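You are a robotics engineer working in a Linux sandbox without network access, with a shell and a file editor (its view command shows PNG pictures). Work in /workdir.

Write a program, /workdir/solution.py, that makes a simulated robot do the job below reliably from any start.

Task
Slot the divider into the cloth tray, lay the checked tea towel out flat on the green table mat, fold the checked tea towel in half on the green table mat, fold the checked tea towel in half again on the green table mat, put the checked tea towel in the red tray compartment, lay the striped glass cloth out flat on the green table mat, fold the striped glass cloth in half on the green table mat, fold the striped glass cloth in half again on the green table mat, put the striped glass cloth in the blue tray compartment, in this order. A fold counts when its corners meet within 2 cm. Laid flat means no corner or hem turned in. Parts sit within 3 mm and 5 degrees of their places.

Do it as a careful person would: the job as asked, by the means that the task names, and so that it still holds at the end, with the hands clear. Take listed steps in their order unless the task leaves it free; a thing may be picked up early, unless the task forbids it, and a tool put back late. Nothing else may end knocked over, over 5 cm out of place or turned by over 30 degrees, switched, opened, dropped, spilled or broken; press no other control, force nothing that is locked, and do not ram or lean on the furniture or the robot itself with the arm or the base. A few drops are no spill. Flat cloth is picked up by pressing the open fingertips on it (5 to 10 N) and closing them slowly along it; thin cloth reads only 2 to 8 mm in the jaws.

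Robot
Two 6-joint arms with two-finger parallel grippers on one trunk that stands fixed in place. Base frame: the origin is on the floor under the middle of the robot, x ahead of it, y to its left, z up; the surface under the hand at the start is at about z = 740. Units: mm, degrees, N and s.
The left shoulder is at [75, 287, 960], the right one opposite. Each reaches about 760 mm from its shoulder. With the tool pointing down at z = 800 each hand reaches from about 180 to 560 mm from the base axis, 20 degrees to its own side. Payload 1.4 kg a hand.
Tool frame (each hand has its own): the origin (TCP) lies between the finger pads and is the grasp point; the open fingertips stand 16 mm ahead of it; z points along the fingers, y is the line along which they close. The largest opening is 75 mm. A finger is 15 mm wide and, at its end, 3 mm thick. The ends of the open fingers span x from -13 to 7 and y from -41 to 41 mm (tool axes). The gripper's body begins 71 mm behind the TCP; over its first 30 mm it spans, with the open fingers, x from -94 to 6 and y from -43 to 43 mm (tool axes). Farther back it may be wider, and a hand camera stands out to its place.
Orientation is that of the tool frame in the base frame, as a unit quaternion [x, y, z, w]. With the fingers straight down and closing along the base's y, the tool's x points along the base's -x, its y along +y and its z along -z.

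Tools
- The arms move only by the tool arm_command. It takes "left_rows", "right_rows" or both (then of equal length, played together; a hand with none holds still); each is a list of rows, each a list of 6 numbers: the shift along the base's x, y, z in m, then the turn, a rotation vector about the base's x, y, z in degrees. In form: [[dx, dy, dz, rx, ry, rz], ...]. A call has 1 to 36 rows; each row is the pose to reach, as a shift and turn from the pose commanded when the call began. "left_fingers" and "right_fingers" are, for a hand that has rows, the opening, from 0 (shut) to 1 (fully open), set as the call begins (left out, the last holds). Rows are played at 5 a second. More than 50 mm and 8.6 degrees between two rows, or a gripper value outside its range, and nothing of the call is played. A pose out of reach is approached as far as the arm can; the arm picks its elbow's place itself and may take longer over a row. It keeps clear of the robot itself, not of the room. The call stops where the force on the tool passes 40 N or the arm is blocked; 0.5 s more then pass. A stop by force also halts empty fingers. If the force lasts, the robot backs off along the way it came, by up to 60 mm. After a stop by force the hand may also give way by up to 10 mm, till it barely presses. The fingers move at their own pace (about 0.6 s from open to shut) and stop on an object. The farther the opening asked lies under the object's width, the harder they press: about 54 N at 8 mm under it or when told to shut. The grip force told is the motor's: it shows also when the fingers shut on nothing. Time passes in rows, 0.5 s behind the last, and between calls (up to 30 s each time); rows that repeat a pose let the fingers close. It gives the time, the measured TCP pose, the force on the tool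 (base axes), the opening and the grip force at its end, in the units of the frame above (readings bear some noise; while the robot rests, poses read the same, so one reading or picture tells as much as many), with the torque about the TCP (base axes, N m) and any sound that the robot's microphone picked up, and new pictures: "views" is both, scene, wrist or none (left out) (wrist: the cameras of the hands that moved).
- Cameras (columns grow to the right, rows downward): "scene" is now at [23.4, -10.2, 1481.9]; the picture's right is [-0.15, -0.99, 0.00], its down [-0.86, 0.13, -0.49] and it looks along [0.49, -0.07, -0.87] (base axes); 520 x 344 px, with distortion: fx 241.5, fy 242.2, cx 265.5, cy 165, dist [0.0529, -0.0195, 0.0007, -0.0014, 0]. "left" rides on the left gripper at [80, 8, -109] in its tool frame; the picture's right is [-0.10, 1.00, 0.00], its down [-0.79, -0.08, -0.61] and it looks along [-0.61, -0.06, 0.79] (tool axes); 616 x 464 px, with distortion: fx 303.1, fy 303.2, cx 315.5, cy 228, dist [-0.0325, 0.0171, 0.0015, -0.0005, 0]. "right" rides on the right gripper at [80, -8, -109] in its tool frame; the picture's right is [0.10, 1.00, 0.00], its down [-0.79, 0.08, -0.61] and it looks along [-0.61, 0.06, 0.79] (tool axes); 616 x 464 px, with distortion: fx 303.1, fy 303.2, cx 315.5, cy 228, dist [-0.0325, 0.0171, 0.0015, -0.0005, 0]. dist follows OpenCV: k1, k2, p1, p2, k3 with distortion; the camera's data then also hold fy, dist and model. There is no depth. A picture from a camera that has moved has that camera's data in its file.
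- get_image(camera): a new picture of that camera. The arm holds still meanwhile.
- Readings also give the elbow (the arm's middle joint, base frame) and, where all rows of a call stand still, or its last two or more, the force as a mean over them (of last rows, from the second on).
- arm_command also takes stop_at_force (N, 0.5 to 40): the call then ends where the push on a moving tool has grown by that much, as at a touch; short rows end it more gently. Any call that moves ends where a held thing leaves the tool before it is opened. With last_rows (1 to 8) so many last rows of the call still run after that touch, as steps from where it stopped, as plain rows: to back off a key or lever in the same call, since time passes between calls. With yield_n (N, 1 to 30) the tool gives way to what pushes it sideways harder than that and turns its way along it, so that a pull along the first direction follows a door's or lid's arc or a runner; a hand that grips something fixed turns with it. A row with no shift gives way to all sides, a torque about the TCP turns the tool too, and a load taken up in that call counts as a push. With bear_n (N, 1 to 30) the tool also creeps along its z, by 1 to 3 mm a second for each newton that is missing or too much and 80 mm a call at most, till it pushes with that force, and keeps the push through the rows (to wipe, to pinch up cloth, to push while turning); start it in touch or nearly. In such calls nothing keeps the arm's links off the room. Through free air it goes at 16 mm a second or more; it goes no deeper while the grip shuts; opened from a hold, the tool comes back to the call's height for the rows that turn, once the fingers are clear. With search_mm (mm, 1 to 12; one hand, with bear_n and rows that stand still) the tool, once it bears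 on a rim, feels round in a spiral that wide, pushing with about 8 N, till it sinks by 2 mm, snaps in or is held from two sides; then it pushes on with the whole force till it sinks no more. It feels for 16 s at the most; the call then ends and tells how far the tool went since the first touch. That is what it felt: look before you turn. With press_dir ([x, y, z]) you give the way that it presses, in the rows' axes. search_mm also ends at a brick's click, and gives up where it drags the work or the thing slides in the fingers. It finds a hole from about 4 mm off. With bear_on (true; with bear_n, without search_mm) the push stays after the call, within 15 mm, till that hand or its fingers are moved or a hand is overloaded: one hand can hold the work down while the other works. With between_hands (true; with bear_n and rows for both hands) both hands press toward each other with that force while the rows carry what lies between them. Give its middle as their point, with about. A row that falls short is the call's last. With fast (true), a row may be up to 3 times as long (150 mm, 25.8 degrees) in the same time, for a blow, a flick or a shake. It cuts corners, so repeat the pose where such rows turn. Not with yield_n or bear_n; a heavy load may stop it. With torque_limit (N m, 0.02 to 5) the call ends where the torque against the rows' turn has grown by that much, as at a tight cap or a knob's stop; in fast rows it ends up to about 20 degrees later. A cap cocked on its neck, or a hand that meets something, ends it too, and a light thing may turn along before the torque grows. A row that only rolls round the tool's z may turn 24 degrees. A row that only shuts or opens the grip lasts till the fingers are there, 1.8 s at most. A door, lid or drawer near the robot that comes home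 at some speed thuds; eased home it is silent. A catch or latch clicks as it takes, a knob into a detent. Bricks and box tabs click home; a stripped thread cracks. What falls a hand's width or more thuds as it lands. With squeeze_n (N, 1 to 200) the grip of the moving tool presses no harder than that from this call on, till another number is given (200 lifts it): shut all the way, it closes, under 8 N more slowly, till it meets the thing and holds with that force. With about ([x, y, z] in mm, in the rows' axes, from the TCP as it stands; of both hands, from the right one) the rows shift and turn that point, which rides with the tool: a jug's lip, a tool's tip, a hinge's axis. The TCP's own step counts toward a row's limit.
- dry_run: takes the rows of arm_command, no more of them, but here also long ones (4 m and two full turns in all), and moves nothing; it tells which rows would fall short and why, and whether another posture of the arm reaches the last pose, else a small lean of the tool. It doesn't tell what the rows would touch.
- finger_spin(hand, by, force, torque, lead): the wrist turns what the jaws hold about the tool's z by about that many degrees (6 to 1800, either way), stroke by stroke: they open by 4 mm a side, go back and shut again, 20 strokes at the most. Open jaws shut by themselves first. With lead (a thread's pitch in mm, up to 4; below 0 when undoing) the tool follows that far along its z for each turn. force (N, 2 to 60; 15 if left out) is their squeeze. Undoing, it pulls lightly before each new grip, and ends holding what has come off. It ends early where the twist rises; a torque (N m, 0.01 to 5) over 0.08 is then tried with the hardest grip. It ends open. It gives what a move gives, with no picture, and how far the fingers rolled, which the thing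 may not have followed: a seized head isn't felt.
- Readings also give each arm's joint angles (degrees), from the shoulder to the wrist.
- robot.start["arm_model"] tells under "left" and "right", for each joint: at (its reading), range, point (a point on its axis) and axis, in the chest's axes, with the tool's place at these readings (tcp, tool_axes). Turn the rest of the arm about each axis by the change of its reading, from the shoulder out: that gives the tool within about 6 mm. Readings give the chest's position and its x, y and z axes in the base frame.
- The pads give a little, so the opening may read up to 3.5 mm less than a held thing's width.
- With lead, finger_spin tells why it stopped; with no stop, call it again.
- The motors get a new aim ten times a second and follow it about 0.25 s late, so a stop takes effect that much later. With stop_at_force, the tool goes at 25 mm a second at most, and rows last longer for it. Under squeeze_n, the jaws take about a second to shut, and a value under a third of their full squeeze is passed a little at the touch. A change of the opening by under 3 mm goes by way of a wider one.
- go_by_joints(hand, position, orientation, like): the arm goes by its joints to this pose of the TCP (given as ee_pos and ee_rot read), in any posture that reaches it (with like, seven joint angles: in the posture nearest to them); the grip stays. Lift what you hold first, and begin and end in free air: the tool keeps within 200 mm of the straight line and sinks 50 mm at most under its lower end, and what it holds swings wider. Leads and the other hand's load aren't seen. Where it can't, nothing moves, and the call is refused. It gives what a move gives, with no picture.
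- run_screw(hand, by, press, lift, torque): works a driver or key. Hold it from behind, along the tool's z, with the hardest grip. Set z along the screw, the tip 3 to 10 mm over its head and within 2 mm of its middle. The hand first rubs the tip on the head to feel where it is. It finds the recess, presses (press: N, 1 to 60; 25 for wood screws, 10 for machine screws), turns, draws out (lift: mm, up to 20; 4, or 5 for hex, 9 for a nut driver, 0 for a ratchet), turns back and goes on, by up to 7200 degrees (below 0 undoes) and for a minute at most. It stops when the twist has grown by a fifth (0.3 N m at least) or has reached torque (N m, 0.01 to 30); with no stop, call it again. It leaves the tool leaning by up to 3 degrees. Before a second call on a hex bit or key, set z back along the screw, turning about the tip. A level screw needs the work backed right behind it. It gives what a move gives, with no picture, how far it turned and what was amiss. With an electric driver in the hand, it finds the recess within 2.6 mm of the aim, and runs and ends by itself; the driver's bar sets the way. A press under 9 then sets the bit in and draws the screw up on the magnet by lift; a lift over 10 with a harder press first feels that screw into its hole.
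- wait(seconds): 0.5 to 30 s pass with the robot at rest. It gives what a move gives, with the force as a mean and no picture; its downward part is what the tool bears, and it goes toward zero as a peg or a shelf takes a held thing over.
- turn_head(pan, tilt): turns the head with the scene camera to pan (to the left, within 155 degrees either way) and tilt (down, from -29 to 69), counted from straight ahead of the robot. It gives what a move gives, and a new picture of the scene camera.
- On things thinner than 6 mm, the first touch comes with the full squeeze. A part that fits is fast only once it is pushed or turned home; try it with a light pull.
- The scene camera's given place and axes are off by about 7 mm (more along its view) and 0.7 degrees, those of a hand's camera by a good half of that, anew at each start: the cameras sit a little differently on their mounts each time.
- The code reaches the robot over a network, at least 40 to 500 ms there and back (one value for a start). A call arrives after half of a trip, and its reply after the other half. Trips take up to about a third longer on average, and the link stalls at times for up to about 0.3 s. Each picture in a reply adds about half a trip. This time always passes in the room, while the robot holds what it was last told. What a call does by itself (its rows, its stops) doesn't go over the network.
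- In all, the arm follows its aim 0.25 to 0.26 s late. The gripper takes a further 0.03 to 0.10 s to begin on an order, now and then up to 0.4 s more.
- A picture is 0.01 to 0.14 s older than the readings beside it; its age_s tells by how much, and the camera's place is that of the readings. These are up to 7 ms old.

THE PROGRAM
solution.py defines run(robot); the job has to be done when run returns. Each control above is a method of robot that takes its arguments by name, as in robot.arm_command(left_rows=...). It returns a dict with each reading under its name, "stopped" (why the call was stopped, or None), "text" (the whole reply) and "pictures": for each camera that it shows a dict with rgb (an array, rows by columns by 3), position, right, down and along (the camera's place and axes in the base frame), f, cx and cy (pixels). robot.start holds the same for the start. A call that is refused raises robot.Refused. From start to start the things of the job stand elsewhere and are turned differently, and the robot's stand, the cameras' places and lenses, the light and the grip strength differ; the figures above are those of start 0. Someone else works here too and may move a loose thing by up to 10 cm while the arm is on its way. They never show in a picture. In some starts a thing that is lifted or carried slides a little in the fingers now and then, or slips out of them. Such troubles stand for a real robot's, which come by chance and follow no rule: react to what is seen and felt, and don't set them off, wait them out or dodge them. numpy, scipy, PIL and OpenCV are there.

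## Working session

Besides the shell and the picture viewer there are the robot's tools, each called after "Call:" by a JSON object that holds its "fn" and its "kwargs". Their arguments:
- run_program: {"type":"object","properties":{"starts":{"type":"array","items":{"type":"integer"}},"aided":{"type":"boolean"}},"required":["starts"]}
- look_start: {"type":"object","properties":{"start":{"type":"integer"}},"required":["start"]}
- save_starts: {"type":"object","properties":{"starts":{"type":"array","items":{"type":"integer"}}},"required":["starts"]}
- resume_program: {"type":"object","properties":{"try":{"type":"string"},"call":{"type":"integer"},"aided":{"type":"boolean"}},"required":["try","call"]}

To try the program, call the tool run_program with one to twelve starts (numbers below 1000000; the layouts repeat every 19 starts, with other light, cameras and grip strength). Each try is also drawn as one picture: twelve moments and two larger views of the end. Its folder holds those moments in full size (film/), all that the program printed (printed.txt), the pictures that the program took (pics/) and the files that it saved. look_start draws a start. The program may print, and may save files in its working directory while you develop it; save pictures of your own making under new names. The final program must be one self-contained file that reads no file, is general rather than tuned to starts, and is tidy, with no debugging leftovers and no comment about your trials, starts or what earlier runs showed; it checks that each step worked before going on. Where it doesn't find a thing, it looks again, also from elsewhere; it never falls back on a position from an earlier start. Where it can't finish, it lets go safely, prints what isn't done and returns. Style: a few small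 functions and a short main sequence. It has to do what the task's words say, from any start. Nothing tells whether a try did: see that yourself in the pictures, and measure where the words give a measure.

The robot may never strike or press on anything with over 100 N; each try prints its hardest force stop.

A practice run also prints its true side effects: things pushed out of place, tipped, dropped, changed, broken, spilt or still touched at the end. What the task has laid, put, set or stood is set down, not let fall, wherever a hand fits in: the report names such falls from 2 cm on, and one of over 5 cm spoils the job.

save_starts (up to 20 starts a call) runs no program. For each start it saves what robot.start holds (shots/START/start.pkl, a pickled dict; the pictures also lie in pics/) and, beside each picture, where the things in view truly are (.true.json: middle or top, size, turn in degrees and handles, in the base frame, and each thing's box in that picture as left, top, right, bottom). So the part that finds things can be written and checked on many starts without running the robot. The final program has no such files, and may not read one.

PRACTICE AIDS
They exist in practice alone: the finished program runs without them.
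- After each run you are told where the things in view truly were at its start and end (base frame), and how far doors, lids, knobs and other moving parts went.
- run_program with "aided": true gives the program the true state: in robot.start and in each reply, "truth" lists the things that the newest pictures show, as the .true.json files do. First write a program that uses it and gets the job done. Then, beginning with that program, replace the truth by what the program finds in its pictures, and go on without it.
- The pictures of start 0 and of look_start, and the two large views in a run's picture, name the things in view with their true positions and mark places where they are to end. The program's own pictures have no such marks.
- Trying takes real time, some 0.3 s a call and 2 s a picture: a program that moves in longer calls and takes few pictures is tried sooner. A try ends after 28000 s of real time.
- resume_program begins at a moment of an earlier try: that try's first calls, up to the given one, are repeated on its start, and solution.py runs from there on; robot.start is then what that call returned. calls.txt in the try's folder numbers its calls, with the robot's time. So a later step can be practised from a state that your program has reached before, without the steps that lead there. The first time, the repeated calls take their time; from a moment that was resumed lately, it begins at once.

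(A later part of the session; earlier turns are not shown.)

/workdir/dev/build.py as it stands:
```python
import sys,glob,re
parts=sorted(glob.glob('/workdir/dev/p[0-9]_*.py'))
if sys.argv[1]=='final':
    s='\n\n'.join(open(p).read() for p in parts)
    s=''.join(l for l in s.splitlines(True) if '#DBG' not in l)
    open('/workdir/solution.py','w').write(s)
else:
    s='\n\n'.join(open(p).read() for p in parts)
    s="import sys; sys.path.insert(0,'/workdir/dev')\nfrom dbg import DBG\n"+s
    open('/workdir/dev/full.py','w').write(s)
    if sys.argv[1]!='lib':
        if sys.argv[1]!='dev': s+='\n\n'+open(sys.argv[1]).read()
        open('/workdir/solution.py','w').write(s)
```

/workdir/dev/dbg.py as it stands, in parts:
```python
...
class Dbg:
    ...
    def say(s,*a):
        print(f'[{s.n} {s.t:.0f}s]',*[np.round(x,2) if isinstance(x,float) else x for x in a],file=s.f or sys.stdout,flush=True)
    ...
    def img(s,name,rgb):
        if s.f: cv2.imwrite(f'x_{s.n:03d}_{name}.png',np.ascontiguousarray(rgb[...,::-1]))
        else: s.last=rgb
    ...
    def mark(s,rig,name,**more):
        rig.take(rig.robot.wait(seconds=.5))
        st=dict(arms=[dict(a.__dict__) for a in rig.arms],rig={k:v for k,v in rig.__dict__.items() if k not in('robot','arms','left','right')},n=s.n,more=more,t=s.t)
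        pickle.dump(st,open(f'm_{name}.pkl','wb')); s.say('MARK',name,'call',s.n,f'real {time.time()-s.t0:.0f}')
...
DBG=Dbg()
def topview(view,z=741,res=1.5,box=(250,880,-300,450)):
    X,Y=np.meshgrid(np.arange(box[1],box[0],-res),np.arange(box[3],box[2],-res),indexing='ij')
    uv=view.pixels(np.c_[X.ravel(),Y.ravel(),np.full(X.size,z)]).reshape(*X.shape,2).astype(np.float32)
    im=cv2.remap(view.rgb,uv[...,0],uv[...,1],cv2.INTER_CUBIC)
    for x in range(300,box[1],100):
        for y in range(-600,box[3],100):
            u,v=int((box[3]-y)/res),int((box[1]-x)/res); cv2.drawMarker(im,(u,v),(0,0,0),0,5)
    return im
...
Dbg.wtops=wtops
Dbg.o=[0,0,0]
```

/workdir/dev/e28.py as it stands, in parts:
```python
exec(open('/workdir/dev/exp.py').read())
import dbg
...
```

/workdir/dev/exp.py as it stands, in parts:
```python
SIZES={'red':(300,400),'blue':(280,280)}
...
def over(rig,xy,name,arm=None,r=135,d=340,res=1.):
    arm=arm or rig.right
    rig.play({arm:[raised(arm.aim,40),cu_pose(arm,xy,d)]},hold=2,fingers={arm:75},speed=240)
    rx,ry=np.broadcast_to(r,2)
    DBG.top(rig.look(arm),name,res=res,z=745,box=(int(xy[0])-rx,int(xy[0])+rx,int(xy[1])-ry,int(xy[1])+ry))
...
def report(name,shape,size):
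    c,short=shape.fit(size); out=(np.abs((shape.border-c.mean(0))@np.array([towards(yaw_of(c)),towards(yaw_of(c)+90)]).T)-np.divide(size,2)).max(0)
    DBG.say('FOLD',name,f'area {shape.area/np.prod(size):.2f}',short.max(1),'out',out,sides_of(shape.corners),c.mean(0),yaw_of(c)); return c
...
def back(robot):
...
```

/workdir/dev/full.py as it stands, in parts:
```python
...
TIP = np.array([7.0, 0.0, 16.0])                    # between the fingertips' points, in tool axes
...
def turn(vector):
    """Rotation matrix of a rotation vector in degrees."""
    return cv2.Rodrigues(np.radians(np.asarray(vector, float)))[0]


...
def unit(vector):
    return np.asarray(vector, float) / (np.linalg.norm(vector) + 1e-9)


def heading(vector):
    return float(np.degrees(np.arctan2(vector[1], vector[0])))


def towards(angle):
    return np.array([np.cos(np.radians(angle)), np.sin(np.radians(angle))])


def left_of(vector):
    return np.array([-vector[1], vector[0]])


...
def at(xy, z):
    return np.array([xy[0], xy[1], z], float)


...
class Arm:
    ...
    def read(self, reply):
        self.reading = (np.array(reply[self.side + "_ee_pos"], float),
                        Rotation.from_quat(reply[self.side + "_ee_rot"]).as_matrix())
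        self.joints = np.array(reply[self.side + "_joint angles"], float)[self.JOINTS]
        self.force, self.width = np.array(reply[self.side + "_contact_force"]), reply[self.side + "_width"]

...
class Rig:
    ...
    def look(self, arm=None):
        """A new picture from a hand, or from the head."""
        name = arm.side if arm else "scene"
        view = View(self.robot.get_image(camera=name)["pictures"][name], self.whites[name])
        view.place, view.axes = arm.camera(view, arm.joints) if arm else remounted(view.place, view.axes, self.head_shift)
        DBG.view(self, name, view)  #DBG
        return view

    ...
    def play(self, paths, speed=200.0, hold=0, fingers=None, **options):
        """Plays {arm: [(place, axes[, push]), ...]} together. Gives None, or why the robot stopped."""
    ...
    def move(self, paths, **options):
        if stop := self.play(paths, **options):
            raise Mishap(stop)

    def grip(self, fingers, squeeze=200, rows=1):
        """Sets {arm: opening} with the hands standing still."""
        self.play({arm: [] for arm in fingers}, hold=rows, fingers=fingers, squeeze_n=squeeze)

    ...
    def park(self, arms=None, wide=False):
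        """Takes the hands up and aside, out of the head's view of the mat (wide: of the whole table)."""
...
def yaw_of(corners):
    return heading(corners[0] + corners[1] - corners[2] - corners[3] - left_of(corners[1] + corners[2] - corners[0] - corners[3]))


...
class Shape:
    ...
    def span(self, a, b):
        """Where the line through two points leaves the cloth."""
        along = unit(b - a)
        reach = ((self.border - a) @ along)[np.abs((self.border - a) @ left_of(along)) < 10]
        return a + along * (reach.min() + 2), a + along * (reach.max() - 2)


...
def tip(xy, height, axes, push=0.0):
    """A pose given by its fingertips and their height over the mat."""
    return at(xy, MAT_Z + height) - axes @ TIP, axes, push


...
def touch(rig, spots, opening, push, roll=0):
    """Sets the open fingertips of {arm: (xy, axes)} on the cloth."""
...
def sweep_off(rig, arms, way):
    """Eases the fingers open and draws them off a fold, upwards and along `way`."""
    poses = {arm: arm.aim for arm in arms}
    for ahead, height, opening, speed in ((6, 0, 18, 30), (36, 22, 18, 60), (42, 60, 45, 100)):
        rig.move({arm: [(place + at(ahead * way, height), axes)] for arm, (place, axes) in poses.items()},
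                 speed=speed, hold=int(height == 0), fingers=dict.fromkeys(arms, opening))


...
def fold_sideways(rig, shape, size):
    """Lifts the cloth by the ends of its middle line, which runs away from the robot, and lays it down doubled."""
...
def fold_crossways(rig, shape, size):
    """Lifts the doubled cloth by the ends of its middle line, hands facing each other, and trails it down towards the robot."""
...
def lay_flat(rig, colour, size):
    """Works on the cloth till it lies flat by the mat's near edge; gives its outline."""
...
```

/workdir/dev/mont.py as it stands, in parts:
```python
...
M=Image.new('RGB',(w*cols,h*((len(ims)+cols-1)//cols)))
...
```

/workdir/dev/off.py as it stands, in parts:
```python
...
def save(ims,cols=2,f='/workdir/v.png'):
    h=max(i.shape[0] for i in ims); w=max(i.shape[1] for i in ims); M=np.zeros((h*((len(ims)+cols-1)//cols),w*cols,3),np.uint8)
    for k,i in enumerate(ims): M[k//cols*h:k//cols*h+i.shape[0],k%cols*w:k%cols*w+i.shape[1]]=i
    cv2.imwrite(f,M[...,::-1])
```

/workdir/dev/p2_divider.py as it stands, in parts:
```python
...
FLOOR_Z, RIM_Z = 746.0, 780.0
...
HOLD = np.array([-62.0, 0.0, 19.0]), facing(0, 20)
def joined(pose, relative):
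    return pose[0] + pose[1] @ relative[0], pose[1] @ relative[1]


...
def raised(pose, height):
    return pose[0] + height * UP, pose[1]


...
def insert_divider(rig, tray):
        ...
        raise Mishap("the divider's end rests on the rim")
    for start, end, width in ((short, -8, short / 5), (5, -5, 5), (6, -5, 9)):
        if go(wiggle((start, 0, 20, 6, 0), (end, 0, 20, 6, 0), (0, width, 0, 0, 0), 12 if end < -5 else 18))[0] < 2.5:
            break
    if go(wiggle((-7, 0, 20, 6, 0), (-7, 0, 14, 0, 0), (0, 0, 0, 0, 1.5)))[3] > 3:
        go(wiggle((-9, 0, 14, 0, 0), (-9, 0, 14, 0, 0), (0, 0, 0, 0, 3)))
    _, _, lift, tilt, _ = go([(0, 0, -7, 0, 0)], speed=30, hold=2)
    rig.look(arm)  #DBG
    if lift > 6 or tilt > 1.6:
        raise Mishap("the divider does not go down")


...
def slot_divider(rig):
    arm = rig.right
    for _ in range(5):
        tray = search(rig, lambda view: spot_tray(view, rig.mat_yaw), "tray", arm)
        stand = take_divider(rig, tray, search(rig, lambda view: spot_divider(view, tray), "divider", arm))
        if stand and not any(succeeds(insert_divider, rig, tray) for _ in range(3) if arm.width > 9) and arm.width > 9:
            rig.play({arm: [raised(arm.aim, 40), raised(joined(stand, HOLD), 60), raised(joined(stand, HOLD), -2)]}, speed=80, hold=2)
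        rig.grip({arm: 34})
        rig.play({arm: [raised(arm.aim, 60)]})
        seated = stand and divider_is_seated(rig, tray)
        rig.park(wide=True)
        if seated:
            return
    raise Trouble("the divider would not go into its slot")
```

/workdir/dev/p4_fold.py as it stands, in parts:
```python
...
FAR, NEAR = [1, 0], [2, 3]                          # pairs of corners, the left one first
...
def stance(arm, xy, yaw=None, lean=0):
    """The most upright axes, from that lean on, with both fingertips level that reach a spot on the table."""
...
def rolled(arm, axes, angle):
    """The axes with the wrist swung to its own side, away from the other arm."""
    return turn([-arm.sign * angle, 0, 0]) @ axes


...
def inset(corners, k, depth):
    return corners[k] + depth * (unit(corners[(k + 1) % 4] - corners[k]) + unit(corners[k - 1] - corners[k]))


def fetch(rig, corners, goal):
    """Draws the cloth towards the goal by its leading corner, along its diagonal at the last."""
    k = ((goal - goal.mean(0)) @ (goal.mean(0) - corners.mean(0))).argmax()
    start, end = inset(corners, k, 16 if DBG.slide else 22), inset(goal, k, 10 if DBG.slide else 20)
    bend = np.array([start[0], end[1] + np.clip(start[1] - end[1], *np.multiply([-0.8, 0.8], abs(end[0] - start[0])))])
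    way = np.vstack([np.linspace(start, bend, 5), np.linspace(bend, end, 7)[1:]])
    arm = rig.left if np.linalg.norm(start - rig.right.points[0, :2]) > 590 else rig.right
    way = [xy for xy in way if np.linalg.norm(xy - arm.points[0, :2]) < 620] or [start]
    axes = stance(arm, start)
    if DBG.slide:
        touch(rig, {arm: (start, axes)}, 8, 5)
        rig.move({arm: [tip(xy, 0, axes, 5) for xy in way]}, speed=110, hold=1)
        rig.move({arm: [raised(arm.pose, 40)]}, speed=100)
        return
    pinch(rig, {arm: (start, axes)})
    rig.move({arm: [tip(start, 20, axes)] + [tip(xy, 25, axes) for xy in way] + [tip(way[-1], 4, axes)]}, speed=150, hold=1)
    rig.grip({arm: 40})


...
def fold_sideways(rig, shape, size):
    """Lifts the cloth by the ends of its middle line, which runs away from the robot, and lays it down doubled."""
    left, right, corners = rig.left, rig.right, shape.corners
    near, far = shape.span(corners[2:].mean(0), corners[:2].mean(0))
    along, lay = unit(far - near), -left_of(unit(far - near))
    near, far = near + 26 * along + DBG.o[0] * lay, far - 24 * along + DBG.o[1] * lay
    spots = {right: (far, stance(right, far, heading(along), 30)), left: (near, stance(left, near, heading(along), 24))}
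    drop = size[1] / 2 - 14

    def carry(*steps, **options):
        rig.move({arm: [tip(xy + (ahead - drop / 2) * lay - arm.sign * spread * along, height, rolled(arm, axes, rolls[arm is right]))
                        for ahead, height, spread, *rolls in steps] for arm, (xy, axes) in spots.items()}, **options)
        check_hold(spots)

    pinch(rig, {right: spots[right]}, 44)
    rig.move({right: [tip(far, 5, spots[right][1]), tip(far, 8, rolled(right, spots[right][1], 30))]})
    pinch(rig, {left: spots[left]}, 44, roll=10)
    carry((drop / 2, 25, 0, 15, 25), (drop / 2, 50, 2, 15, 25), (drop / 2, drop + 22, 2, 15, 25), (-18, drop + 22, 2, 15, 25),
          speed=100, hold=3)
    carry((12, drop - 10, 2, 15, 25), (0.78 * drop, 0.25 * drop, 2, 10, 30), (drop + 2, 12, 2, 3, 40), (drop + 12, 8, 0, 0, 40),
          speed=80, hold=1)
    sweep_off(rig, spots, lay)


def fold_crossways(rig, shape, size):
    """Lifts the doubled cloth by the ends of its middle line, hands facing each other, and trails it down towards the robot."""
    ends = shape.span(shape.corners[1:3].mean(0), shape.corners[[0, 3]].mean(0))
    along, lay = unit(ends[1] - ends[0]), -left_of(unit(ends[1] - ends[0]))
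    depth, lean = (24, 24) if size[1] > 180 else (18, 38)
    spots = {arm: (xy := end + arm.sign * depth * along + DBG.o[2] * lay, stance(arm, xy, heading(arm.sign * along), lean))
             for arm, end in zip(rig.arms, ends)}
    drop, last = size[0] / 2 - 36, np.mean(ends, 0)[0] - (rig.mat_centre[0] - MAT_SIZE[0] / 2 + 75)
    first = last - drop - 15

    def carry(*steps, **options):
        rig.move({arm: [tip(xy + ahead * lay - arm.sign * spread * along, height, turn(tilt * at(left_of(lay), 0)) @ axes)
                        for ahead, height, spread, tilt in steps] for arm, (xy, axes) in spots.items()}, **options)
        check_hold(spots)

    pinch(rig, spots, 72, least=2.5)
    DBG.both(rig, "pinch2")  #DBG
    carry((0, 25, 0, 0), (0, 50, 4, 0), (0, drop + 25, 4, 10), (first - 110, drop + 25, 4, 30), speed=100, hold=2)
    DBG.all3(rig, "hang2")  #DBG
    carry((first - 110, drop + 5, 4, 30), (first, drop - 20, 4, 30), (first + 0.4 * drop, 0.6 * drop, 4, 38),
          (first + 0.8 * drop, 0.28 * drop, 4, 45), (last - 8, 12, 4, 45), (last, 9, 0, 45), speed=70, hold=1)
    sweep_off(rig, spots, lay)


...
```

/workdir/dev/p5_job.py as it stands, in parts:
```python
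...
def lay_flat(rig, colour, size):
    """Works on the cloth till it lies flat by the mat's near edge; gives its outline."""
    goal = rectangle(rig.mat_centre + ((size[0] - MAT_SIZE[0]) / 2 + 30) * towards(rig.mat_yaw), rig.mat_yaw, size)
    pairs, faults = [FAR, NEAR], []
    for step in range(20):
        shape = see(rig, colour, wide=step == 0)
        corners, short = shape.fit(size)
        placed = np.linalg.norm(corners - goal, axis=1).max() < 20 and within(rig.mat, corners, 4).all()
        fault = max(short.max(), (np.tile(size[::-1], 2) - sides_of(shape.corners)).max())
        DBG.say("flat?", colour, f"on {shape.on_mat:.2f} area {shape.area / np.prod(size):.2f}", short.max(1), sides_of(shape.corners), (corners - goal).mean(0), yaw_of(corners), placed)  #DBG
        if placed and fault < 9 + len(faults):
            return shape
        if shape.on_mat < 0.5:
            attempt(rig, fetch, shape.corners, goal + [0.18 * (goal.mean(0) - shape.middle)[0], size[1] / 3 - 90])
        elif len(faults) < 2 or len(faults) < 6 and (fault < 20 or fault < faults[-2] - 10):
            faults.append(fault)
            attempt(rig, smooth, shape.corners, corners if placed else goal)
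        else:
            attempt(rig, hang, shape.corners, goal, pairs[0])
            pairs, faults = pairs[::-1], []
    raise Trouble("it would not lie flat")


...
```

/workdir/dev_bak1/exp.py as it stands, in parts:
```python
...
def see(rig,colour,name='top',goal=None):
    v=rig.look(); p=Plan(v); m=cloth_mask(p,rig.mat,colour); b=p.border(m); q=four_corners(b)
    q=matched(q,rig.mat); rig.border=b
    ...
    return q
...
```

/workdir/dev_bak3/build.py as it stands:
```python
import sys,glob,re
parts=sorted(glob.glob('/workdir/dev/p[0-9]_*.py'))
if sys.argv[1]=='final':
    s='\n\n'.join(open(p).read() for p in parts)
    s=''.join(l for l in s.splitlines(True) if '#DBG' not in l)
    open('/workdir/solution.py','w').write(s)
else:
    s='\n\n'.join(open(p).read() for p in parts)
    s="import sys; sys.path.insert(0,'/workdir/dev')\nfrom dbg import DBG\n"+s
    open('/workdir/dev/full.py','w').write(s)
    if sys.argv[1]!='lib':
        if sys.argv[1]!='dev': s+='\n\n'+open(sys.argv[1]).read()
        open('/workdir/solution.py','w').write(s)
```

```bash
cd /workdir; nproc; free -g | head -2; ls runs | tail -13; for s in 154 155 156 157 164; do echo == $s; grep -A14 -m1 -B3 'draw_in' runs/058_start$s/log.txt | cut -c1-130; done
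```

```text
2
               total        used        free      shared  buff/cache   available
Mem:               3           0           3           0           0           3
057_start137
058_start153
058_start154
058_start155
058_start156
058_start157
058_start158
058_start159
058_start160
058_start161
058_start162
058_start163
058_start164
== 154
[269 550s]   . touch |r [ 600.  -197.7  787.4] e[ 0.9 -1.1  4.1] Fz2 w48.3 t5.0 
[270 552s]   . touch |r [ 599.8 -197.3  769.9] e[ 0.7 -0.7  3.5] Fz1 w48.3 t5.0 
[271 554s]   . touch |r [ 591.1 -198.6  755.8] e[-7.3 -2.8 -4.5] Fz7 w48.3 t4.4 
[272 555s]   . draw_in |r [ 590.5 -197.1  755.9] e[-8.5 -4.5 -4.4] Fz6 w40.1 t4.3 
[273 557s]   . draw_in |r [ 590.5 -193.5  756. ] e[-8.4 -4.9 -4.4] Fz6 w29.7 t4.5 
[274 558s]   . draw_in |r [ 590.3 -188.7  756.2] e[-8.5 -4.1 -4.2] Fz6 w22.0 t4.6 
[275 560s]   . draw_in |r [ 590.1 -186.3  756.2] e[-8.6 -5.7 -4.1] Fz8 w16.1 t4.7 
[276 561s]   . draw_in |r [ 589.7 -183.6  756.5] e[-8.9 -7.  -3.8] Fz8 w7.4 t4.0 
[277 562s]   . draw_in.grip |r [ 589.6 -184.2  756.6] e[-9.  -7.6 -3.7] Fz7 w3.2 t3.7 
[278 566s]   . draw_in |r [ 613.9 -337.3  845.2] e[0.5 2.1 1.8] Fz0 w3.2 t0.3 
[279 570s]   . draw_in |r [ 609.6 -460.2  772.9] e[-7.2  9.1  0.5] Fz2 w3.2 t1.5 
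[280 571s]   . draw_in.grip |r [ 617.9 -465.3  774.6] e[1.2 4.  2.2] Fz-0 w22.1 t0.3 
[281 573s]   . draw_in |r [ 618.1 -490.4  833.7] e[0.8 0.9 0.4] Fz-2 w22.1 t-1.4 
[282 574s]   . over |r [ 598.5 -483.5  808.7] e[0. 0. 0.] Fz-0 w47.1 t0.4 stopped in row 1 (right hand): the force on the tool pas
[282 574s]     ! ['stopped in row 1 (right hand): the force on the tool passed its limit at 40 N (the readings are from after the 
[284 578s]   . see.park |l [214.  521.6 959.5] e[-0.8  0.1 -0.5] Fz1 w45.1 t-0.0 |r [ 220.5 -525.5  968.4] e[ 5.8 -4.7  8.4] Fz2 w
[285 579s]   . see.park |r [ 216.5 -522.3  962.8] e[ 1.7 -1.5  2.8] Fz2 w31.4 t-0.0 
[286 579s] flat? blue on 0.00 area 0.52 [106.4  86.9  50.7 106.4] [225.4 176.  227.6 177.5] [-37.8 302.6] -4.91 False
== 155
[243 477s]   . touch |r [ 616.  -221.   787.4] e[0.9 1.2 4. ] Fz1 w47.4 t5.1 
[244 478s]   . touch |r [ 616.6 -221.   770.7] e[1.5 1.2 4.3] Fz1 w47.4 t5.1 
[245 480s]   . touch |r [ 610.5 -223.4  759.8] e[-3.1 -0.  -0.6] Fz7 w47.7 t4.6 
[246 481s]   . draw_in |r [ 611.  -222.9  759.3] e[-4.1 -4.7 -1.1] Fz8 w42.8 t4.4 
[247 482s]   . draw_in |r [ 610.8 -219.9  758.6] e[-4.2 -5.7 -1.8] Fz8 w34.6 t3.6 
[248 484s]   . draw_in |r [ 610.9 -218.8  758.6] e[-4.  -8.7 -1.8] Fz6 w23.4 t3.3 
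[249 485s]   . draw_in |r [ 611.  -214.6  757.9] e[-3.8 -8.4 -2.5] Fz8 w15.6 t3.7 
[250 487s]   . draw_in |r [ 611.7 -211.7  758.4] e[-3.1 -9.5 -2. ] Fz8 w7.5 t3.9 
[251 488s]   . draw_in.grip |r [ 610.5 -208.9  758.2] e[-4.3 -6.7 -2.2] Fz7 w2.4 t3.8 
[252 492s]   . draw_in |r [ 609.8 -367.1  845.9] e[-1.3  2.6  2.4] Fz-1 w2.3 t0.4 
[253 495s]   . draw_in |r [ 612.2 -497.4  775.5] e[0.9 2.3 3. ] Fz-0 w2.3 t0.7 
[254 496s]   . draw_in.grip |r [ 611.4 -496.   774.8] e[0.  3.8 2.3] Fz1 w22.0 t1.0 
[255 499s]   . draw_in |r [ 611.5 -519.4  832.2] e[ 0.1  2.3 -1.3] Fz-1 w22.0 t-1.5 
[256 501s]   . over |r [ 516.5 -415.9  926.6] e[-3.1  0.5 -2.3] Fz0 w74.9 t0.3 
[258 504s]   . see.park |l [214.6 519.5 959.4] e[-0.  -1.6 -0.6] Fz0 w45.3 t0.0 |r [ 213.1 -522.7  960. ] e[-1.5 -1.5  0. ] Fz2 w7
[259 504s] flat? blue on 0.01 area 0.54 [107.6 107.6  53.5  74.4] [234.2 170.9 214.9 186.9] [-25.  352.6] -7.16 False
[260 509s]   . touch |l [486.8 197.5 783.1] e[1.6 1.7 1.1] Fz1 w9.0 t0.1 
[261 510s]   . touch |l [486.7 196.3 767.5] e[1.5 0.4 2.5] Fz1 w9.0 t0.1 
== 156
[255 498s]   . touch |r [ 592.2 -216.7  788.2] e[ 0.6 -1.1  4.8] Fz1 w48.1 t4.9 
[256 500s]   . touch |r [ 593.  -216.2  770. ] e[ 1.4 -0.6  3.6] Fz0 w48.1 t4.9 
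[257 502s]   . touch |r [ 586.3 -217.   759.6] e[-3.9 -2.1 -0.8] Fz8 w48.1 t4.6 
[258 503s]   . draw_in |r [ 587.  -217.1  759.1] e[-4.6 -5.6 -1.3] Fz7 w38.0 t3.5 
[259 504s]   . draw_in |r [ 587.2 -216.3  758.5] e[-4.3 -8.7 -1.9] Fz7 w32.2 t3.4 
[260 505s]   . draw_in |r [ 587.6 -212.4  758.9] e[-3.8 -8.8 -1.5] Fz5 w21.5 t3.5 
[261 506s]   . draw_in |r [ 588.4 -209.3  758.7] e[-3.  -9.8 -1.7] Fz7 w16.2 t3.5 
[262 508s]   . draw_in |r [ 590.2 -202.8  758.8] e[-1.1 -7.2 -1.6] Fz7 w7.7 t3.9 
[263 509s]   . draw_in.grip |r [ 590.5 -202.3  759. ] e[-0.8 -6.7 -1.4] Fz7 w2.5 t3.8 
[264 513s]   . draw_in |r [ 599.6 -356.6  844.2] e[0.5 1.  0.7] Fz-1 w2.2 t-0.0 
[265 516s]   . draw_in |r [ 602.5 -485.2  776.2] e[1.  2.3 3.8] Fz1 w2.2 t-0.1 
[266 522s]   . draw_in.grip |r [ 602.5 -485.3  774.7] e[1.  2.2 2.2] Fz0 w22.3 t0.0 
[267 524s]   . draw_in |r [ 601.4 -506.9  831. ] e[-0.5  2.6 -2.4] Fz-1 w22.3 t-1.4 
[268 526s]   . over |r [ 508.6 -406.6  926.9] e[ 0.2  2.  -1.7] Fz0 w74.7 t0.2 
[270 529s]   . see.park |l [216.2 520.5 960.3] e[ 1.2 -0.6  0.3] Fz-0 w44.6 t0.0 |r [ 216.8 -522.3  960. ] e[ 1.8 -1.  -0. ] Fz0 w
[271 529s] flat? blue on 0.00 area 0.52 [107.8  90.5  51.  107.8] [223.7 174.  224.1 177.8] [-29.4 303.6] -5.7 False
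[272 534s]   . touch |l [476.8 204.  783.9] e[1.2 2.6 1.9] Fz0 w7.7 t-0.1 
[273 535s]   . touch |l [476.9 203.5 767.1] e[1.2 2.2 2.1] Fz1 w7.7 t-0.1 
== 157
[229 451s]   . touch |r [ 640.7 -222.8  785.8] e[-0.1  0.5  2.5] Fz1 w48.1 t5.0 
[230 452s]   . touch |r [ 641.6 -223.5  768.5] e[ 0.8 -0.2  2.2] Fz0 w48.1 t5.0 
[231 454s]   . touch |r [ 633.3 -225.3  757.3] e[-6.6 -2.2 -3. ] Fz7 w47.7 t4.3 
[232 455s]   . draw_in |r [ 633.  -224.4  756.9] e[-7.6 -5.1 -3.4] Fz7 w40.1 t4.0 
[233 457s]   . draw_in |r [ 633.7 -220.5  756.9] e[-6.9 -5.3 -3.4] Fz6 w30.1 t4.5 
[234 458s]   . draw_in |r [ 634.6 -216.7  756.7] e[-5.9 -5.5 -3.6] Fz8 w24.3 t4.5 
[235 460s]   . draw_in |r [ 635.5 -212.8  757.6] e[-4.8 -5.5 -2.7] Fz7 w16.5 t4.5 
[236 461s]   . draw_in |r [ 635.9 -210.8  757.7] e[-4.3 -7.5 -2.6] Fz7 w7.8 t4.4 
[237 462s]   . draw_in.grip |r [ 636.3 -210.1  758. ] e[-3.9 -6.8 -2.3] Fz7 w3.5 t4.1 
[238 466s]   . draw_in |r [ 637.  -365.5  844.7] e[-0.1  1.   1.3] Fz0 w3.4 t0.1 
[239 469s]   . draw_in |r [ 642.3 -494.   776.4] e[2.2 2.6 4.1] Fz0 w3.4 t0.3 
[240 470s]   . draw_in.grip |r [ 642.  -494.2  776. ] e[1.9 2.3 3.7] Fz-0 w22.3 t0.0 
[241 472s]   . draw_in |r [ 640.2 -516.8  830.4] e[-0.4  1.8 -2.9] Fz-0 w22.3 t-1.5 
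[242 475s]   . over |r [ 546.1 -411.9  924.3] e[-0.9  1.7 -3.8] Fz1 w74.7 t0.3 
[244 478s]   . see.park |l [214.1 520.1 960.3] e[-0.6 -0.9  0.3] Fz0 w44.7 t0.2 |r [ 213.7 -522.4  958.2] e[-0.9 -1.  -1.8] Fz1 w7
[245 478s] flat? blue on 0.03 area 0.57 [50.2 99.7 99.7 82.4] [259.8 166.2 229.  174.5] [-89.9 318.2] 8.55 False
[246 482s]   . touch |l [475.2 171.2 784.3] e[ 1.2 -1.3  2.3] Fz2 w7.7 t-0.2 
[247 483s]   . touch |l [474.8 171.7 768.4] e[ 0.8 -0.8  3.4] Fz0 w7.7 t-0.2 
== 164
[229 468s]   . touch |r [ 620.3 -211.3  787.5] e[ 0.9 -1.5  4.1] Fz-2 w48.1 t4.8 
[230 469s]   . touch |r [ 620.3 -209.9  771.9] e[ 0.8 -0.1  5.6] Fz1 w48.1 t4.7 
[231 472s]   . touch |r [ 613.5 -212.3  759.6] e[-5.1 -2.6 -0.8] Fz8 w47.7 t4.6 
[232 473s]   . draw_in |r [ 613.6 -212.1  759.2] e[-5.2 -6.3 -1.2] Fz7 w40.1 t4.0 
[233 474s]   . draw_in |r [ 613.7 -209.7  759.4] e[-4.6 -7.8 -1. ] Fz8 w32.2 t4.3 
[234 476s]   . draw_in |r [ 614.5 -204.5  759.3] e[-3.2 -6.5 -1.1] Fz8 w24.3 t4.7 
[235 477s]   . draw_in |r [ 614.3 -200.3  759.7] e[-2.9 -6.3 -0.7] Fz7 w16.0 t4.4 
[236 479s]   . draw_in |r [ 614.2 -196.1  760. ] e[-2.4 -6.1 -0.3] Fz8 w8.3 t4.3 
[237 480s]   . draw_in.grip |r [ 614.7 -194.1  760.5] e[-1.9 -4.1  0.1] Fz6 w2.1 t4.8 
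[238 484s]   . draw_in |r [ 608.4 -360.4  840.8] e[-0.2  1.9 -2.6] Fz-1 w2.1 t0.3 
[239 487s]   . draw_in |r [ 610.9 -490.8  776.6] e[1.7 1.5 4.2] Fz1 w2.1 t0.2 
[240 493s]   . draw_in.grip |r [ 611.1 -491.3  774.7] e[1.9 1.  2.3] Fz0 w22.0 t0.2 
[241 495s]   . draw_in |r [ 610.  -513.2  828.7] e[ 0.7  1.1 -4.7] Fz-1 w22.0 t-1.2 
[242 498s]   . over |r [ 515.8 -407.6  924.2] e[ 0.4  0.9 -3.7] Fz1 w74.9 t0.1 
[244 501s]   . see.park |l [212.9 520.2 960.6] e[-2.  -1.   0.6] Fz0 w45.1 t0.1 |r [ 214.8 -523.   960.6] e[-0.1 -1.8  0.6] Fz-0 w
[245 501s] flat? blue on 0.01 area 0.53 [93.5 91.8 50.5 93.5] [233.9 174.7 219.9 184.6] [-30.7 305.4] -5.02 False
[246 506s]   . touch |l [483.5 201.2 784.8] e[0.3 0.  2.8] Fz2 w8.4 t-0.2 
[247 507s]   . touch |l [483.5 201.3 765.6] e[0.4 0.2 0.6] Fz0 w8.4 t-0.2 
```

```bash
cd /workdir; cat dev/rows.py dev/halves.py dev/lg.sh dev/mont.py; ls runs/058_start164 | grep x_ | tail -30 | tr '\n' ' '
```

```text
import sys,glob,re,os
from PIL import Image, ImageDraw
# rows.py run pattern scale [starts] : one row per start
run,pat,sc=sys.argv[1],sys.argv[2],float(sys.argv[3]); only=sys.argv[4].split(',') if len(sys.argv)>4 else None
rows=[]
lo,hi=(run.split('-')*2)[:2]
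for d in sorted([d for d in glob.glob('/workdir/runs/*_start*') if lo<=os.path.basename(d)[:3]<=hi],key=lambda d:(os.path.basename(d)[:3],int(d.split('start')[1]))):
    if only and d.split('start')[1] not in only: continue
    v=re.search(r'VARIANT (\S+)',open(d+'/log.txt').read())
    fs=[f for f in sorted(glob.glob(d+'/x_*.png')) if re.search(pat,os.path.basename(f))]
    ims=[]
    for f in fs:
        i=Image.open(f).convert('RGB'); i=i.resize((int(i.width*sc),int(i.height*sc)),Image.LANCZOS); dr=ImageDraw.Draw(i)
        n=d.split('start')[1]+(' v'+v.group(1) if v else '')+' '+os.path.basename(f)[2:-4]; dr.rectangle([0,0,6*len(n),11],fill='black'); dr.text((1,0),n,fill='yellow'); ims.append(i)
    if ims: rows.append(ims)
per=int(os.environ.get('PER',1)); rows=[sum(rows[k:k+per],[]) for k in range(0,len(rows),per)]
W=max(sum(i.width for i in r) for r in rows); H=sum(max(i.height for i in r) for r in rows)
M=Image.new('RGB',(W,H)); y=0
for r in rows:
    x=0
    for i in r: M.paste(i,(x,y)); x+=i.width
    y+=max(i.height for i in r)
M.save('/workdir/v.png'); print(M.size)
exec(open('/workdir/dev/wtop.py').read())
# halves.py run what cols
run,what,cols=sys.argv[1],sys.argv[2],int(sys.argv[3]); cells=[]
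for d in sorted(glob.glob(f'/workdir/runs/{run}_*')):
    L=open(d+'/log.txt').read().split('\n'); tag=''; col='red'
    for l in L:
        if 'flat? blue' in l: col='blue'
        if 'SIDE' in l or 'TAG' in l: tag=re.split('SIDE|TAG',l)[1].strip()
        if 'FOLD '+what in l:
            n=int(l[1:4]); v=load(f'{d}/v_{n:03d}_scene.pkl'); c=np.array(re.findall(r'\[([^\]]*)\]',l)[-1].split(),float).astype(int)
            rx,ry=(175,125) if what=='half' else (105,125)
            im=np.ascontiguousarray(dbg.topview(v,z=743,res=1.3,box=(c[0]-rx,c[0]+rx,c[1]-ry,c[1]+ry))); cv2.putText(im,f'{d[-3:]} {tag}',(2,12),0,.42,(0,0,0)); cells.append(((col!='red',tag),im))
ims=[i for _,i in sorted(cells,key=lambda c:c[0])]; ims+=[ims[0]*0]*(-len(ims)%cols)
cv2.imwrite('/workdir/v.png',np.vstack([np.hstack(ims[k:k+cols]) for k in range(0,len(ims),cols)])[...,::-1])
#!/bin/bash
# lg.sh RUN [regex]
for d in $(ls -d /workdir/runs/$1_*); do echo "== ${d##*/}"; grep -hE "${2:-flat\?|FOLD|MISHAP|CRASH|TROUBLE|VARI}" $d/log.txt | sed -E 's/\.[0-9]?([] ])/\1/g; s/  */ /g; s/\[ /[/g; s/ \]/]/g' | cut -c1-140; done
import sys,glob
from PIL import Image, ImageDraw
out=sys.argv[1]; cols=int(sys.argv[2]); sc=float(sys.argv[3]); fs=sys.argv[4:]
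ims=[Image.open(f).convert('RGB') for f in fs]
w=int(max(i.width for i in ims)*sc);h=int(max(i.height for i in ims)*sc)
M=Image.new('RGB',(w*cols,h*((len(ims)+cols-1)//cols)))
for k,(i,f) in enumerate(zip(ims,fs)):
    i=i.resize((int(i.width*sc),int(i.height*sc)),Image.LANCZOS); d=ImageDraw.Draw(i); n='/'.join(f.split('/')[-1:]); d.rectangle([0,0,7*len(n),12],fill='black'); d.text((2,0),n,fill='yellow')
    M.paste(i,(k%cols*w,k//cols*h))
M.save(out)
x_318_left.png x_319_scene.png x_319_seq_o72p7s7h12d18.png x_325_scene.png x_325_top.png x_332_scene.png x_332_top.png x_339_left.png x_340_scene.png x_340_seq_o72p7s6h50d30.png x_346_scene.png x_346_top.png x_353_scene.png x_353_top.png x_360_scene.png x_360_top.png x_367_left.png x_368_scene.png x_368_seq_o50p12s10h15d26.png x_370_hang.png x_370_scene.png x_376_scene.png x_376_top.png x_378_quarter.png x_378_right.png x_380_scene.png x_387_scene.png x_387_top.png x_402_put.png x_402_right.png 
```

```bash
cd /workdir; cp -r dev dev_bak4; python3 - <<'E'
import re
p='dev/p4_fold.py'; s=open(p).read()
s=s.replace('def fetch(rig, corners, goal):\n    """Draws the cloth towards the goal by its leading corner, along its diagonal at the last."""','def fetch(rig, corners, goal, lift):\n    """Draws the cloth towards the goal by its leading corner, lifted or under the fingertips, along its diagonal at the last."""')
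s=s.replace('inset(corners, k, 16 if DBG.slide else 22), inset(goal, k, 10 if DBG.slide else 20)','inset(corners, k, 22 if lift else 16), inset(goal, k, 20 if lift else 10)')
s=s.replace('    if DBG.slide:\n','    if not lift:\n')
s=s.replace("near + 26 * along + DBG.o[0] * lay, far - 24 * along + DBG.o[1] * lay","near + 26 * along + DBG.o[0] * lay, far - 24 * along + DBG.o[1] * lay")
s=s.replace("""    spots = {right: (far, stance(right, far, heading(along), 30)), left: (near, stance(left, near, heading(along), 24))}
""","""    spots = {right: (far, stance(right, far, heading(along) + DBG.yaw1, 30)), left: (near, stance(left, near, heading(along) + DBG.yaw1, 24))}
""")
s=s.replace("height, rolled(arm, axes, rolls[arm is right]))","height,\n                            rolled(arm, turn([0, 0, -DBG.yaw1]) @ axes, rolls[arm is right]))")
s=s.replace("""    ends = shape.span(shape.corners[1:3].mean(0), shape.corners[[0, 3]].mean(0))
    along, lay = unit(ends[1] - ends[0]), -left_of(unit(ends[1] - ends[0]))
    depth, lean = (24, 24) if size[1] > 180 else (18, 38)
    spots = {arm: (xy := end + arm.sign * depth * along + DBG.o[2] * lay, stance(arm, xy, heading(arm.sign * along), lean))
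""","""    far, near = shape.corners[FAR], shape.corners[NEAR]
    ends = shape.span(*(np.mean(shape.span(share @ far, share @ near), 0) for share in np.array([[0.85, 0.15], [0.15, 0.85]])))
    along, lay = unit(ends[1] - ends[0]), -left_of(unit(ends[1] - ends[0]))
    depth, lean = (24, 24) if size[1] > 180 else (18, 38)
    spots = {arm: (xy := end + arm.sign * depth * along + DBG.o[2 + (arm is rig.right)] * lay, stance(arm, xy, heading(arm.sign * along), lean))
""")
open(p,'w').write(s)
p='dev/p5_job.py'; s=open(p).read()
s=s.replace("size[1] / 3 - 90])","size[1] / 3 - 90], size[1] > 300)")
open(p,'w').write(s)
p='dev/dbg.py'; s=open(p).read()
s=s.replace("Dbg.o=[0,0,0]","Dbg.o=[1,1,0,0]; Dbg.yaw1=-10")
open(p,'w').write(s)
p='dev/p2_divider.py'; s=open(p).read()
s=s.replace("""    if lift > 6 or tilt > 1.6:
        raise""","""    if lift > 16 or tilt > 1.6:
        raise""")
s=s.replace("rig.play({arm: [raised(arm.aim, 40), raised(joined(stand, HOLD), 60), raised(joined(stand, HOLD), -2)]}, speed=80, hold=2)",
"rig.play({arm: [raised(arm.aim, RIM_Z + 85 - arm.aim[0][2]), raised(joined(stand, HOLD), 80), raised(joined(stand, HOLD), -2)]},\n                     speed=80, hold=2)")
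open(p,'w').write(s)
E
cat dev/e27.py | tail -20; cat dev/wtop.py; cat dev/clr.py | head -30
```

```text
def stretch(rig,colour,size,goal):
    for k in range(3):
        shape=see(rig,colour); s=sides_of(shape.corners); DBG.say('stretch',s)
        if min(s[1],s[3])>size[0]-8: break
        c=shape.corners; a=unit(goal[0]-goal[3]); ways={}
        for arm,pair in ((rig.left,[2,3]),(rig.right,[1,0])):
            e=c[pair].mean(0); o=a if arm is rig.right else -a; ways[arm]=(e-20*o,goal[pair].mean(0)-12*o)
        stroke(rig,ways)
    return shape
@guarded
def run(robot):
    rig,name=back(robot); colour='red'; size=SIZES[colour]; DBG.slide=0; DBG.o=(2,1,2)
    for a in rig.arms: a.read(robot.start); a.told,a.aim,a.push,a.adrift=a.reading,a.pose,0.,True
    shape=lay_flat(rig,colour,size); fold_sideways(rig,shape,size); size=np.multiply(size,(1,.5))
    shape=see(rig,colour); goal=report('half',shape,size); over(rig,goal.mean(0),'half',rig.left,(175,135),420,1.3); rig.park()
    for k in (dict(),dict(push=12,soft=12,hard=12),dict(opening=50)):
        cross(rig,shape,size,seq=True,**k); shape=stretch(rig,colour,size,goal)
    over(rig,goal.mean(0),'half',rig.left,(175,135),420,1.3); rig.park()
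    cross(rig,shape,size,whole=True,seq=True,push=12,soft=10,hard=20,opening=60)
    shape=see(rig,colour); q=report('quarter',shape,size*(.5,1)); over(rig,q.mean(0),'quarter')
import sys,glob,re,pickle; sys.path.insert(0,'/workdir/dev')
from full import *
import dbg
def load(f):
    v=View.__new__(View); v.__dict__.update(pickle.load(open(f,'rb'))); return v
exec(open('/workdir/dev/off.py').read())
st=pickle.load(open('/workdir/shots/1/start.pkl','rb'))
L,R=Arm('left',st),Arm('right',st)
def body(a,pose):
    ax=a.leaned(pose[0],pose[1]); j,ok=a.solve(*a.command(pose[0],ax)); p,t,pts,_=a.chain(j)
    seg={'up':(pts[1],pts[2]),'fore':(pts[2],pts[3]),'w1':(pts[3],pts[4]),'w2':(pts[4],p-t[:,2]*80),'cam':(p+t@[0,0,-109],p+t@[80,0,-109]),'body':(p+t@[0,0,-100],p+t@[-60,0,-100])}
    return {k:np.linspace(*v,12) for k,v in seg.items()},j,ok,np.linalg.norm(turn_vector(ax@pose[1].T))
def clr(pl,pr,say=True):
    a,ja,oa,la=body(L,pl); b,jb,ob,lb=body(R,pr)
    d=sorted((np.linalg.norm(u[:,None]-v,axis=2).min().round(),k,l) for k,u in a.items() for l,v in b.items())
    if say: print([(int(x),k,l) for x,k,l in d[:3]],oa,ob,round(la),round(lb),ja.round(),jb.round())
    return d[0][0]
```

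```bash
cd /workdir; cat >> dev/exp.py <<'E'
def edge(rig,shape,opening=48,outside=8,T=4.2,prog=False,push=7,share=.5,pics=True,name=''):
    arm=rig.right; c=shape.corners; out=towards(yaw_of(c)-90)
    mid=share*c[3]+(1-share)*c[0]; e=shape.span(mid-50*out,mid)[1]+2*out
    base=stance(arm,e-[0,0],yaw_of(c),9)
    def ax(w): return turn(np.degrees(np.arcsin(min(.42,T/(w if prog else opening))))*at(left_of(out),0))@base
    inner=opening-outside; ims=[]; zs=[]
    def pic():
        if pics: ims.append(rig.look(arm).rgb[60:260,175:455])
    def note(): p,a=arm.pose; t=[(p+a@(TIP+[0,s*arm.width/2,0])) for s in (1,-1)]; zs.append(f'{arm.width:.0f}:{t[0][2]-741:.1f}/{t[1][2]-741:.1f}@{(e-t[0][:2])@out:.0f}')
    touch(rig,{arm:(e-(inner-opening/2)*out,ax(opening))},opening,push); note(); pic()
    ws=np.linspace(opening,8,round((opening-8)/8)+1)[1:]
    for k,w in enumerate(ws):
        rig.play({arm:[tip(e-(inner+4-w/2)*out,2,ax(w),push)]},hold=1,fingers={arm:w},squeeze_n=200); note()
        if k==len(ws)//2: pic()
    rig.grip({arm:0},squeeze=50); pic(); w=arm.width
    start=e-(inner-2)*out
    rig.move({arm:[tip(start,20,ax(8)),tip(start+10*out,70,base)]},speed=90,hold=1); pic()
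    if pics: DBG.img('edge'+name,np.hstack(ims+[cv2.resize(dbg.topview(rig.look(),res=1.3,box=(int(e[0])-130,int(e[0])+130,int(e[1])-60,int(e[1])+240)),(230,200))]))
    DBG.say('EDGE',name,*zs,w,arm.width)
    return start,out,base
def edge_back(rig,start,out,base):
    arm=rig.right
    rig.move({arm:[tip(start+22*out,30,base),tip(start+30*out,8,base)]},speed=80,hold=1); sweep_off(rig,[arm],out)
import dbg
E
cat > dev/e29.py <<'E'
exec(open('/workdir/dev/exp.py').read())
@guarded
def run(robot):
    rig,name=back(robot); colour='red'; size=SIZES[colour]
    for a in rig.arms: a.read(robot.start); a.told,a.aim,a.push,a.adrift=a.reading,a.pose,0.,True
    shape=lay_flat(rig,colour,size); fold_sideways(rig,shape,size); size=np.multiply(size,(1,.5))
    shape=see(rig,colour); goal=report('half',shape,size); over(rig,goal.mean(0),'half',rig.left,(175,135),420,1.3); rig.park()
    fold_crossways(rig,shape,size)
    shape=see(rig,colour); q=report('quarter',shape,size*(.5,1)); over(rig,q.mean(0),'quarter'); rig.park(); DBG.mark(rig,'quarterred')
    for n,k in enumerate((dict(),dict(T=7,prog=True,opening=56,outside=14),dict(T=3,opening=56,outside=14),dict(T=5,prog=True,opening=72,outside=14,push=12))):
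        edge_back(rig,*edge(rig,shape,name=str(n),**k)); shape=see(rig,colour); q=report('quarter',shape,size*(.5,1)); over(rig,q.mean(0),'quarter')
E
python3 dev/build.py dev/e29.py
```

```text
(no output)
```

Call:
{"fn": "resume_program", "kwargs": {"try": "047_start137", "call": 107}}

```text
start 137: the program ran to its end; ended at 437 s after 151 calls; force stops 1, the hardest at 40 N; side effects: none; picture: runs/059_start137/film.png
truly, at the start (base frame, mm): cloth tray middle [499.0, -427.0, 760.0], turned -89.0 degrees; tray divider middle [570.0, -261.0, 766.0], turned -1.0 degrees; checked tea towel middle [607.0, 301.0, 754.0]; green table mat top [575.0, -30.0, 741.0], turned -90.0 degrees; red tray compartment top [597.0, -425.0, 746.0], turned -89.0 degrees; striped glass cloth middle [398.0, 305.0, 750.0]; blue tray compartment top [401.0, -428.0, 746.0], turned -89.0 degrees; lemon curd jar middle [385.0, -660.0, 766.0], turned -90.0 degrees; plum jam jar middle [375.0, -755.0, 766.0], turned -90.0 degrees; shortbread box middle [505.0, -660.0, 756.0], turned 3.0 degrees; fudge box middle [490.0, -750.0, 755.0], turned -4.0 degrees
truly, at the end (base frame, mm): cloth tray middle [499.0, -427.0, 760.0], turned -89.0 degrees; tray divider middle [498.0, -426.0, 772.0], turned -89.0 degrees; checked tea towel middle [427.0, -191.0, 747.0]; green table mat top [575.0, -30.0, 741.0], turned -90.0 degrees; red tray compartment top [597.0, -425.0, 746.0], turned -89.0 degrees; striped glass cloth middle [399.0, 304.0, 750.0]; blue tray compartment top [401.0, -428.0, 746.0], turned -89.0 degrees
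047_start137 flatred
```

```bash
cd /workdir; dev/lg.sh 059 'FOLD|MISH|CRASH|MARK|stopped'; grep EDGE runs/059*/log.txt; cd runs/059_start137; python3 ../../dev/mont.py /workdir/v1.png 1 1 x_*edge*.png;  python3 ../../dev/mont.py /workdir/v2.png 6 0.9 x_*half.png x_*quarter.png; python3 -c "
from PIL import Image
a,b=Image.open('/workdir/v1.png'),Image.open('/workdir/v2.png'); M=Image.new('RGB',(max(a.width,b.width),a.height+b.height)); M.paste(a,(0,0)); M.paste(b,(0,a.height)); M.save('/workdir/v.png'); print(M.size)"
```

```text
== 059_start137
[136 256s] FOLD half area 1.06 [6 4 4 6] out [14 4] [202 301 210 291] [478 -60] 0.66
[156 302s] FOLD quarter area 1.11 [6 4 11 11] out [10 18] [191 157 191 146] [417 -63] 2.78
[160 310s] MARK quarterred call 160 real 206
[181 337s] FOLD quarter area 1.15 [5 3 14 14] out [13 15] [196 159 198 144] [413 -94] 4.96
[205 367s] FOLD quarter area 1.18 [5 3 4 5] out [12 14] [197 161 197 157] [413 -121] 6.88
[229 398s] FOLD quarter area 1.12 [0 7 7 7] out [15 7] [205 160 185 169] [421 -151] 6.42
[244 419s] edge |r [437 -227 762] e[0 0 0] Fz1 w7 t13 stopped in row 2 (right hand): the force on the tool passed its limit at 40 N (the rea
[244 419s] ! ['stopped in row 2 (right hand): the force on the tool passed its limit at 40 N (the readings are from after the stop); the com
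[256 433s] FOLD quarter area 1.07 [22 9 9 22] out [12 8] [177 160 190 160] [427 -192] 7.3
[175 328s] EDGE 0 48:2.7/-1.1@39 39:1.8/-1.0@36 32:1.9/-0.5@38 24:2.1/0.3@39 16:1.9/0.6@40 9:2.2/1.5@38 3.0 3.0
[199 358s] EDGE 1 56:5.4/-1.0@40 48:4.2/-0.9@36 40:3.6/-0.9@31 32:3.7/-0.9@26 24:4.3/-0.8@23 19:6.0/-0.4@23 7:2.6/-0.1@36 2.9 3.0
[223 388s] EDGE 2 56:1.8/-1.2@42 48:1.8/-0.8@41 40:1.4/-0.5@42 32:1.6/0.1@41 24:1.8/0.7@42 16:1.6/0.8@42 8:1.6/1.2@41 3.6 3.4
[249 422s] EDGE 3 72:1.7/-3.0@57 64:1.1/-3.0@55 57:1.4/-2.7@53 48:1.2/-1.7@47 40:1.5/-1.6@47 32:2.0/-1.3@47 23:2.3/-1.1@44 15:2.1/-1.2@37 7:6.2/4.6@33 3.4 3.4
(1458, 1043)
```

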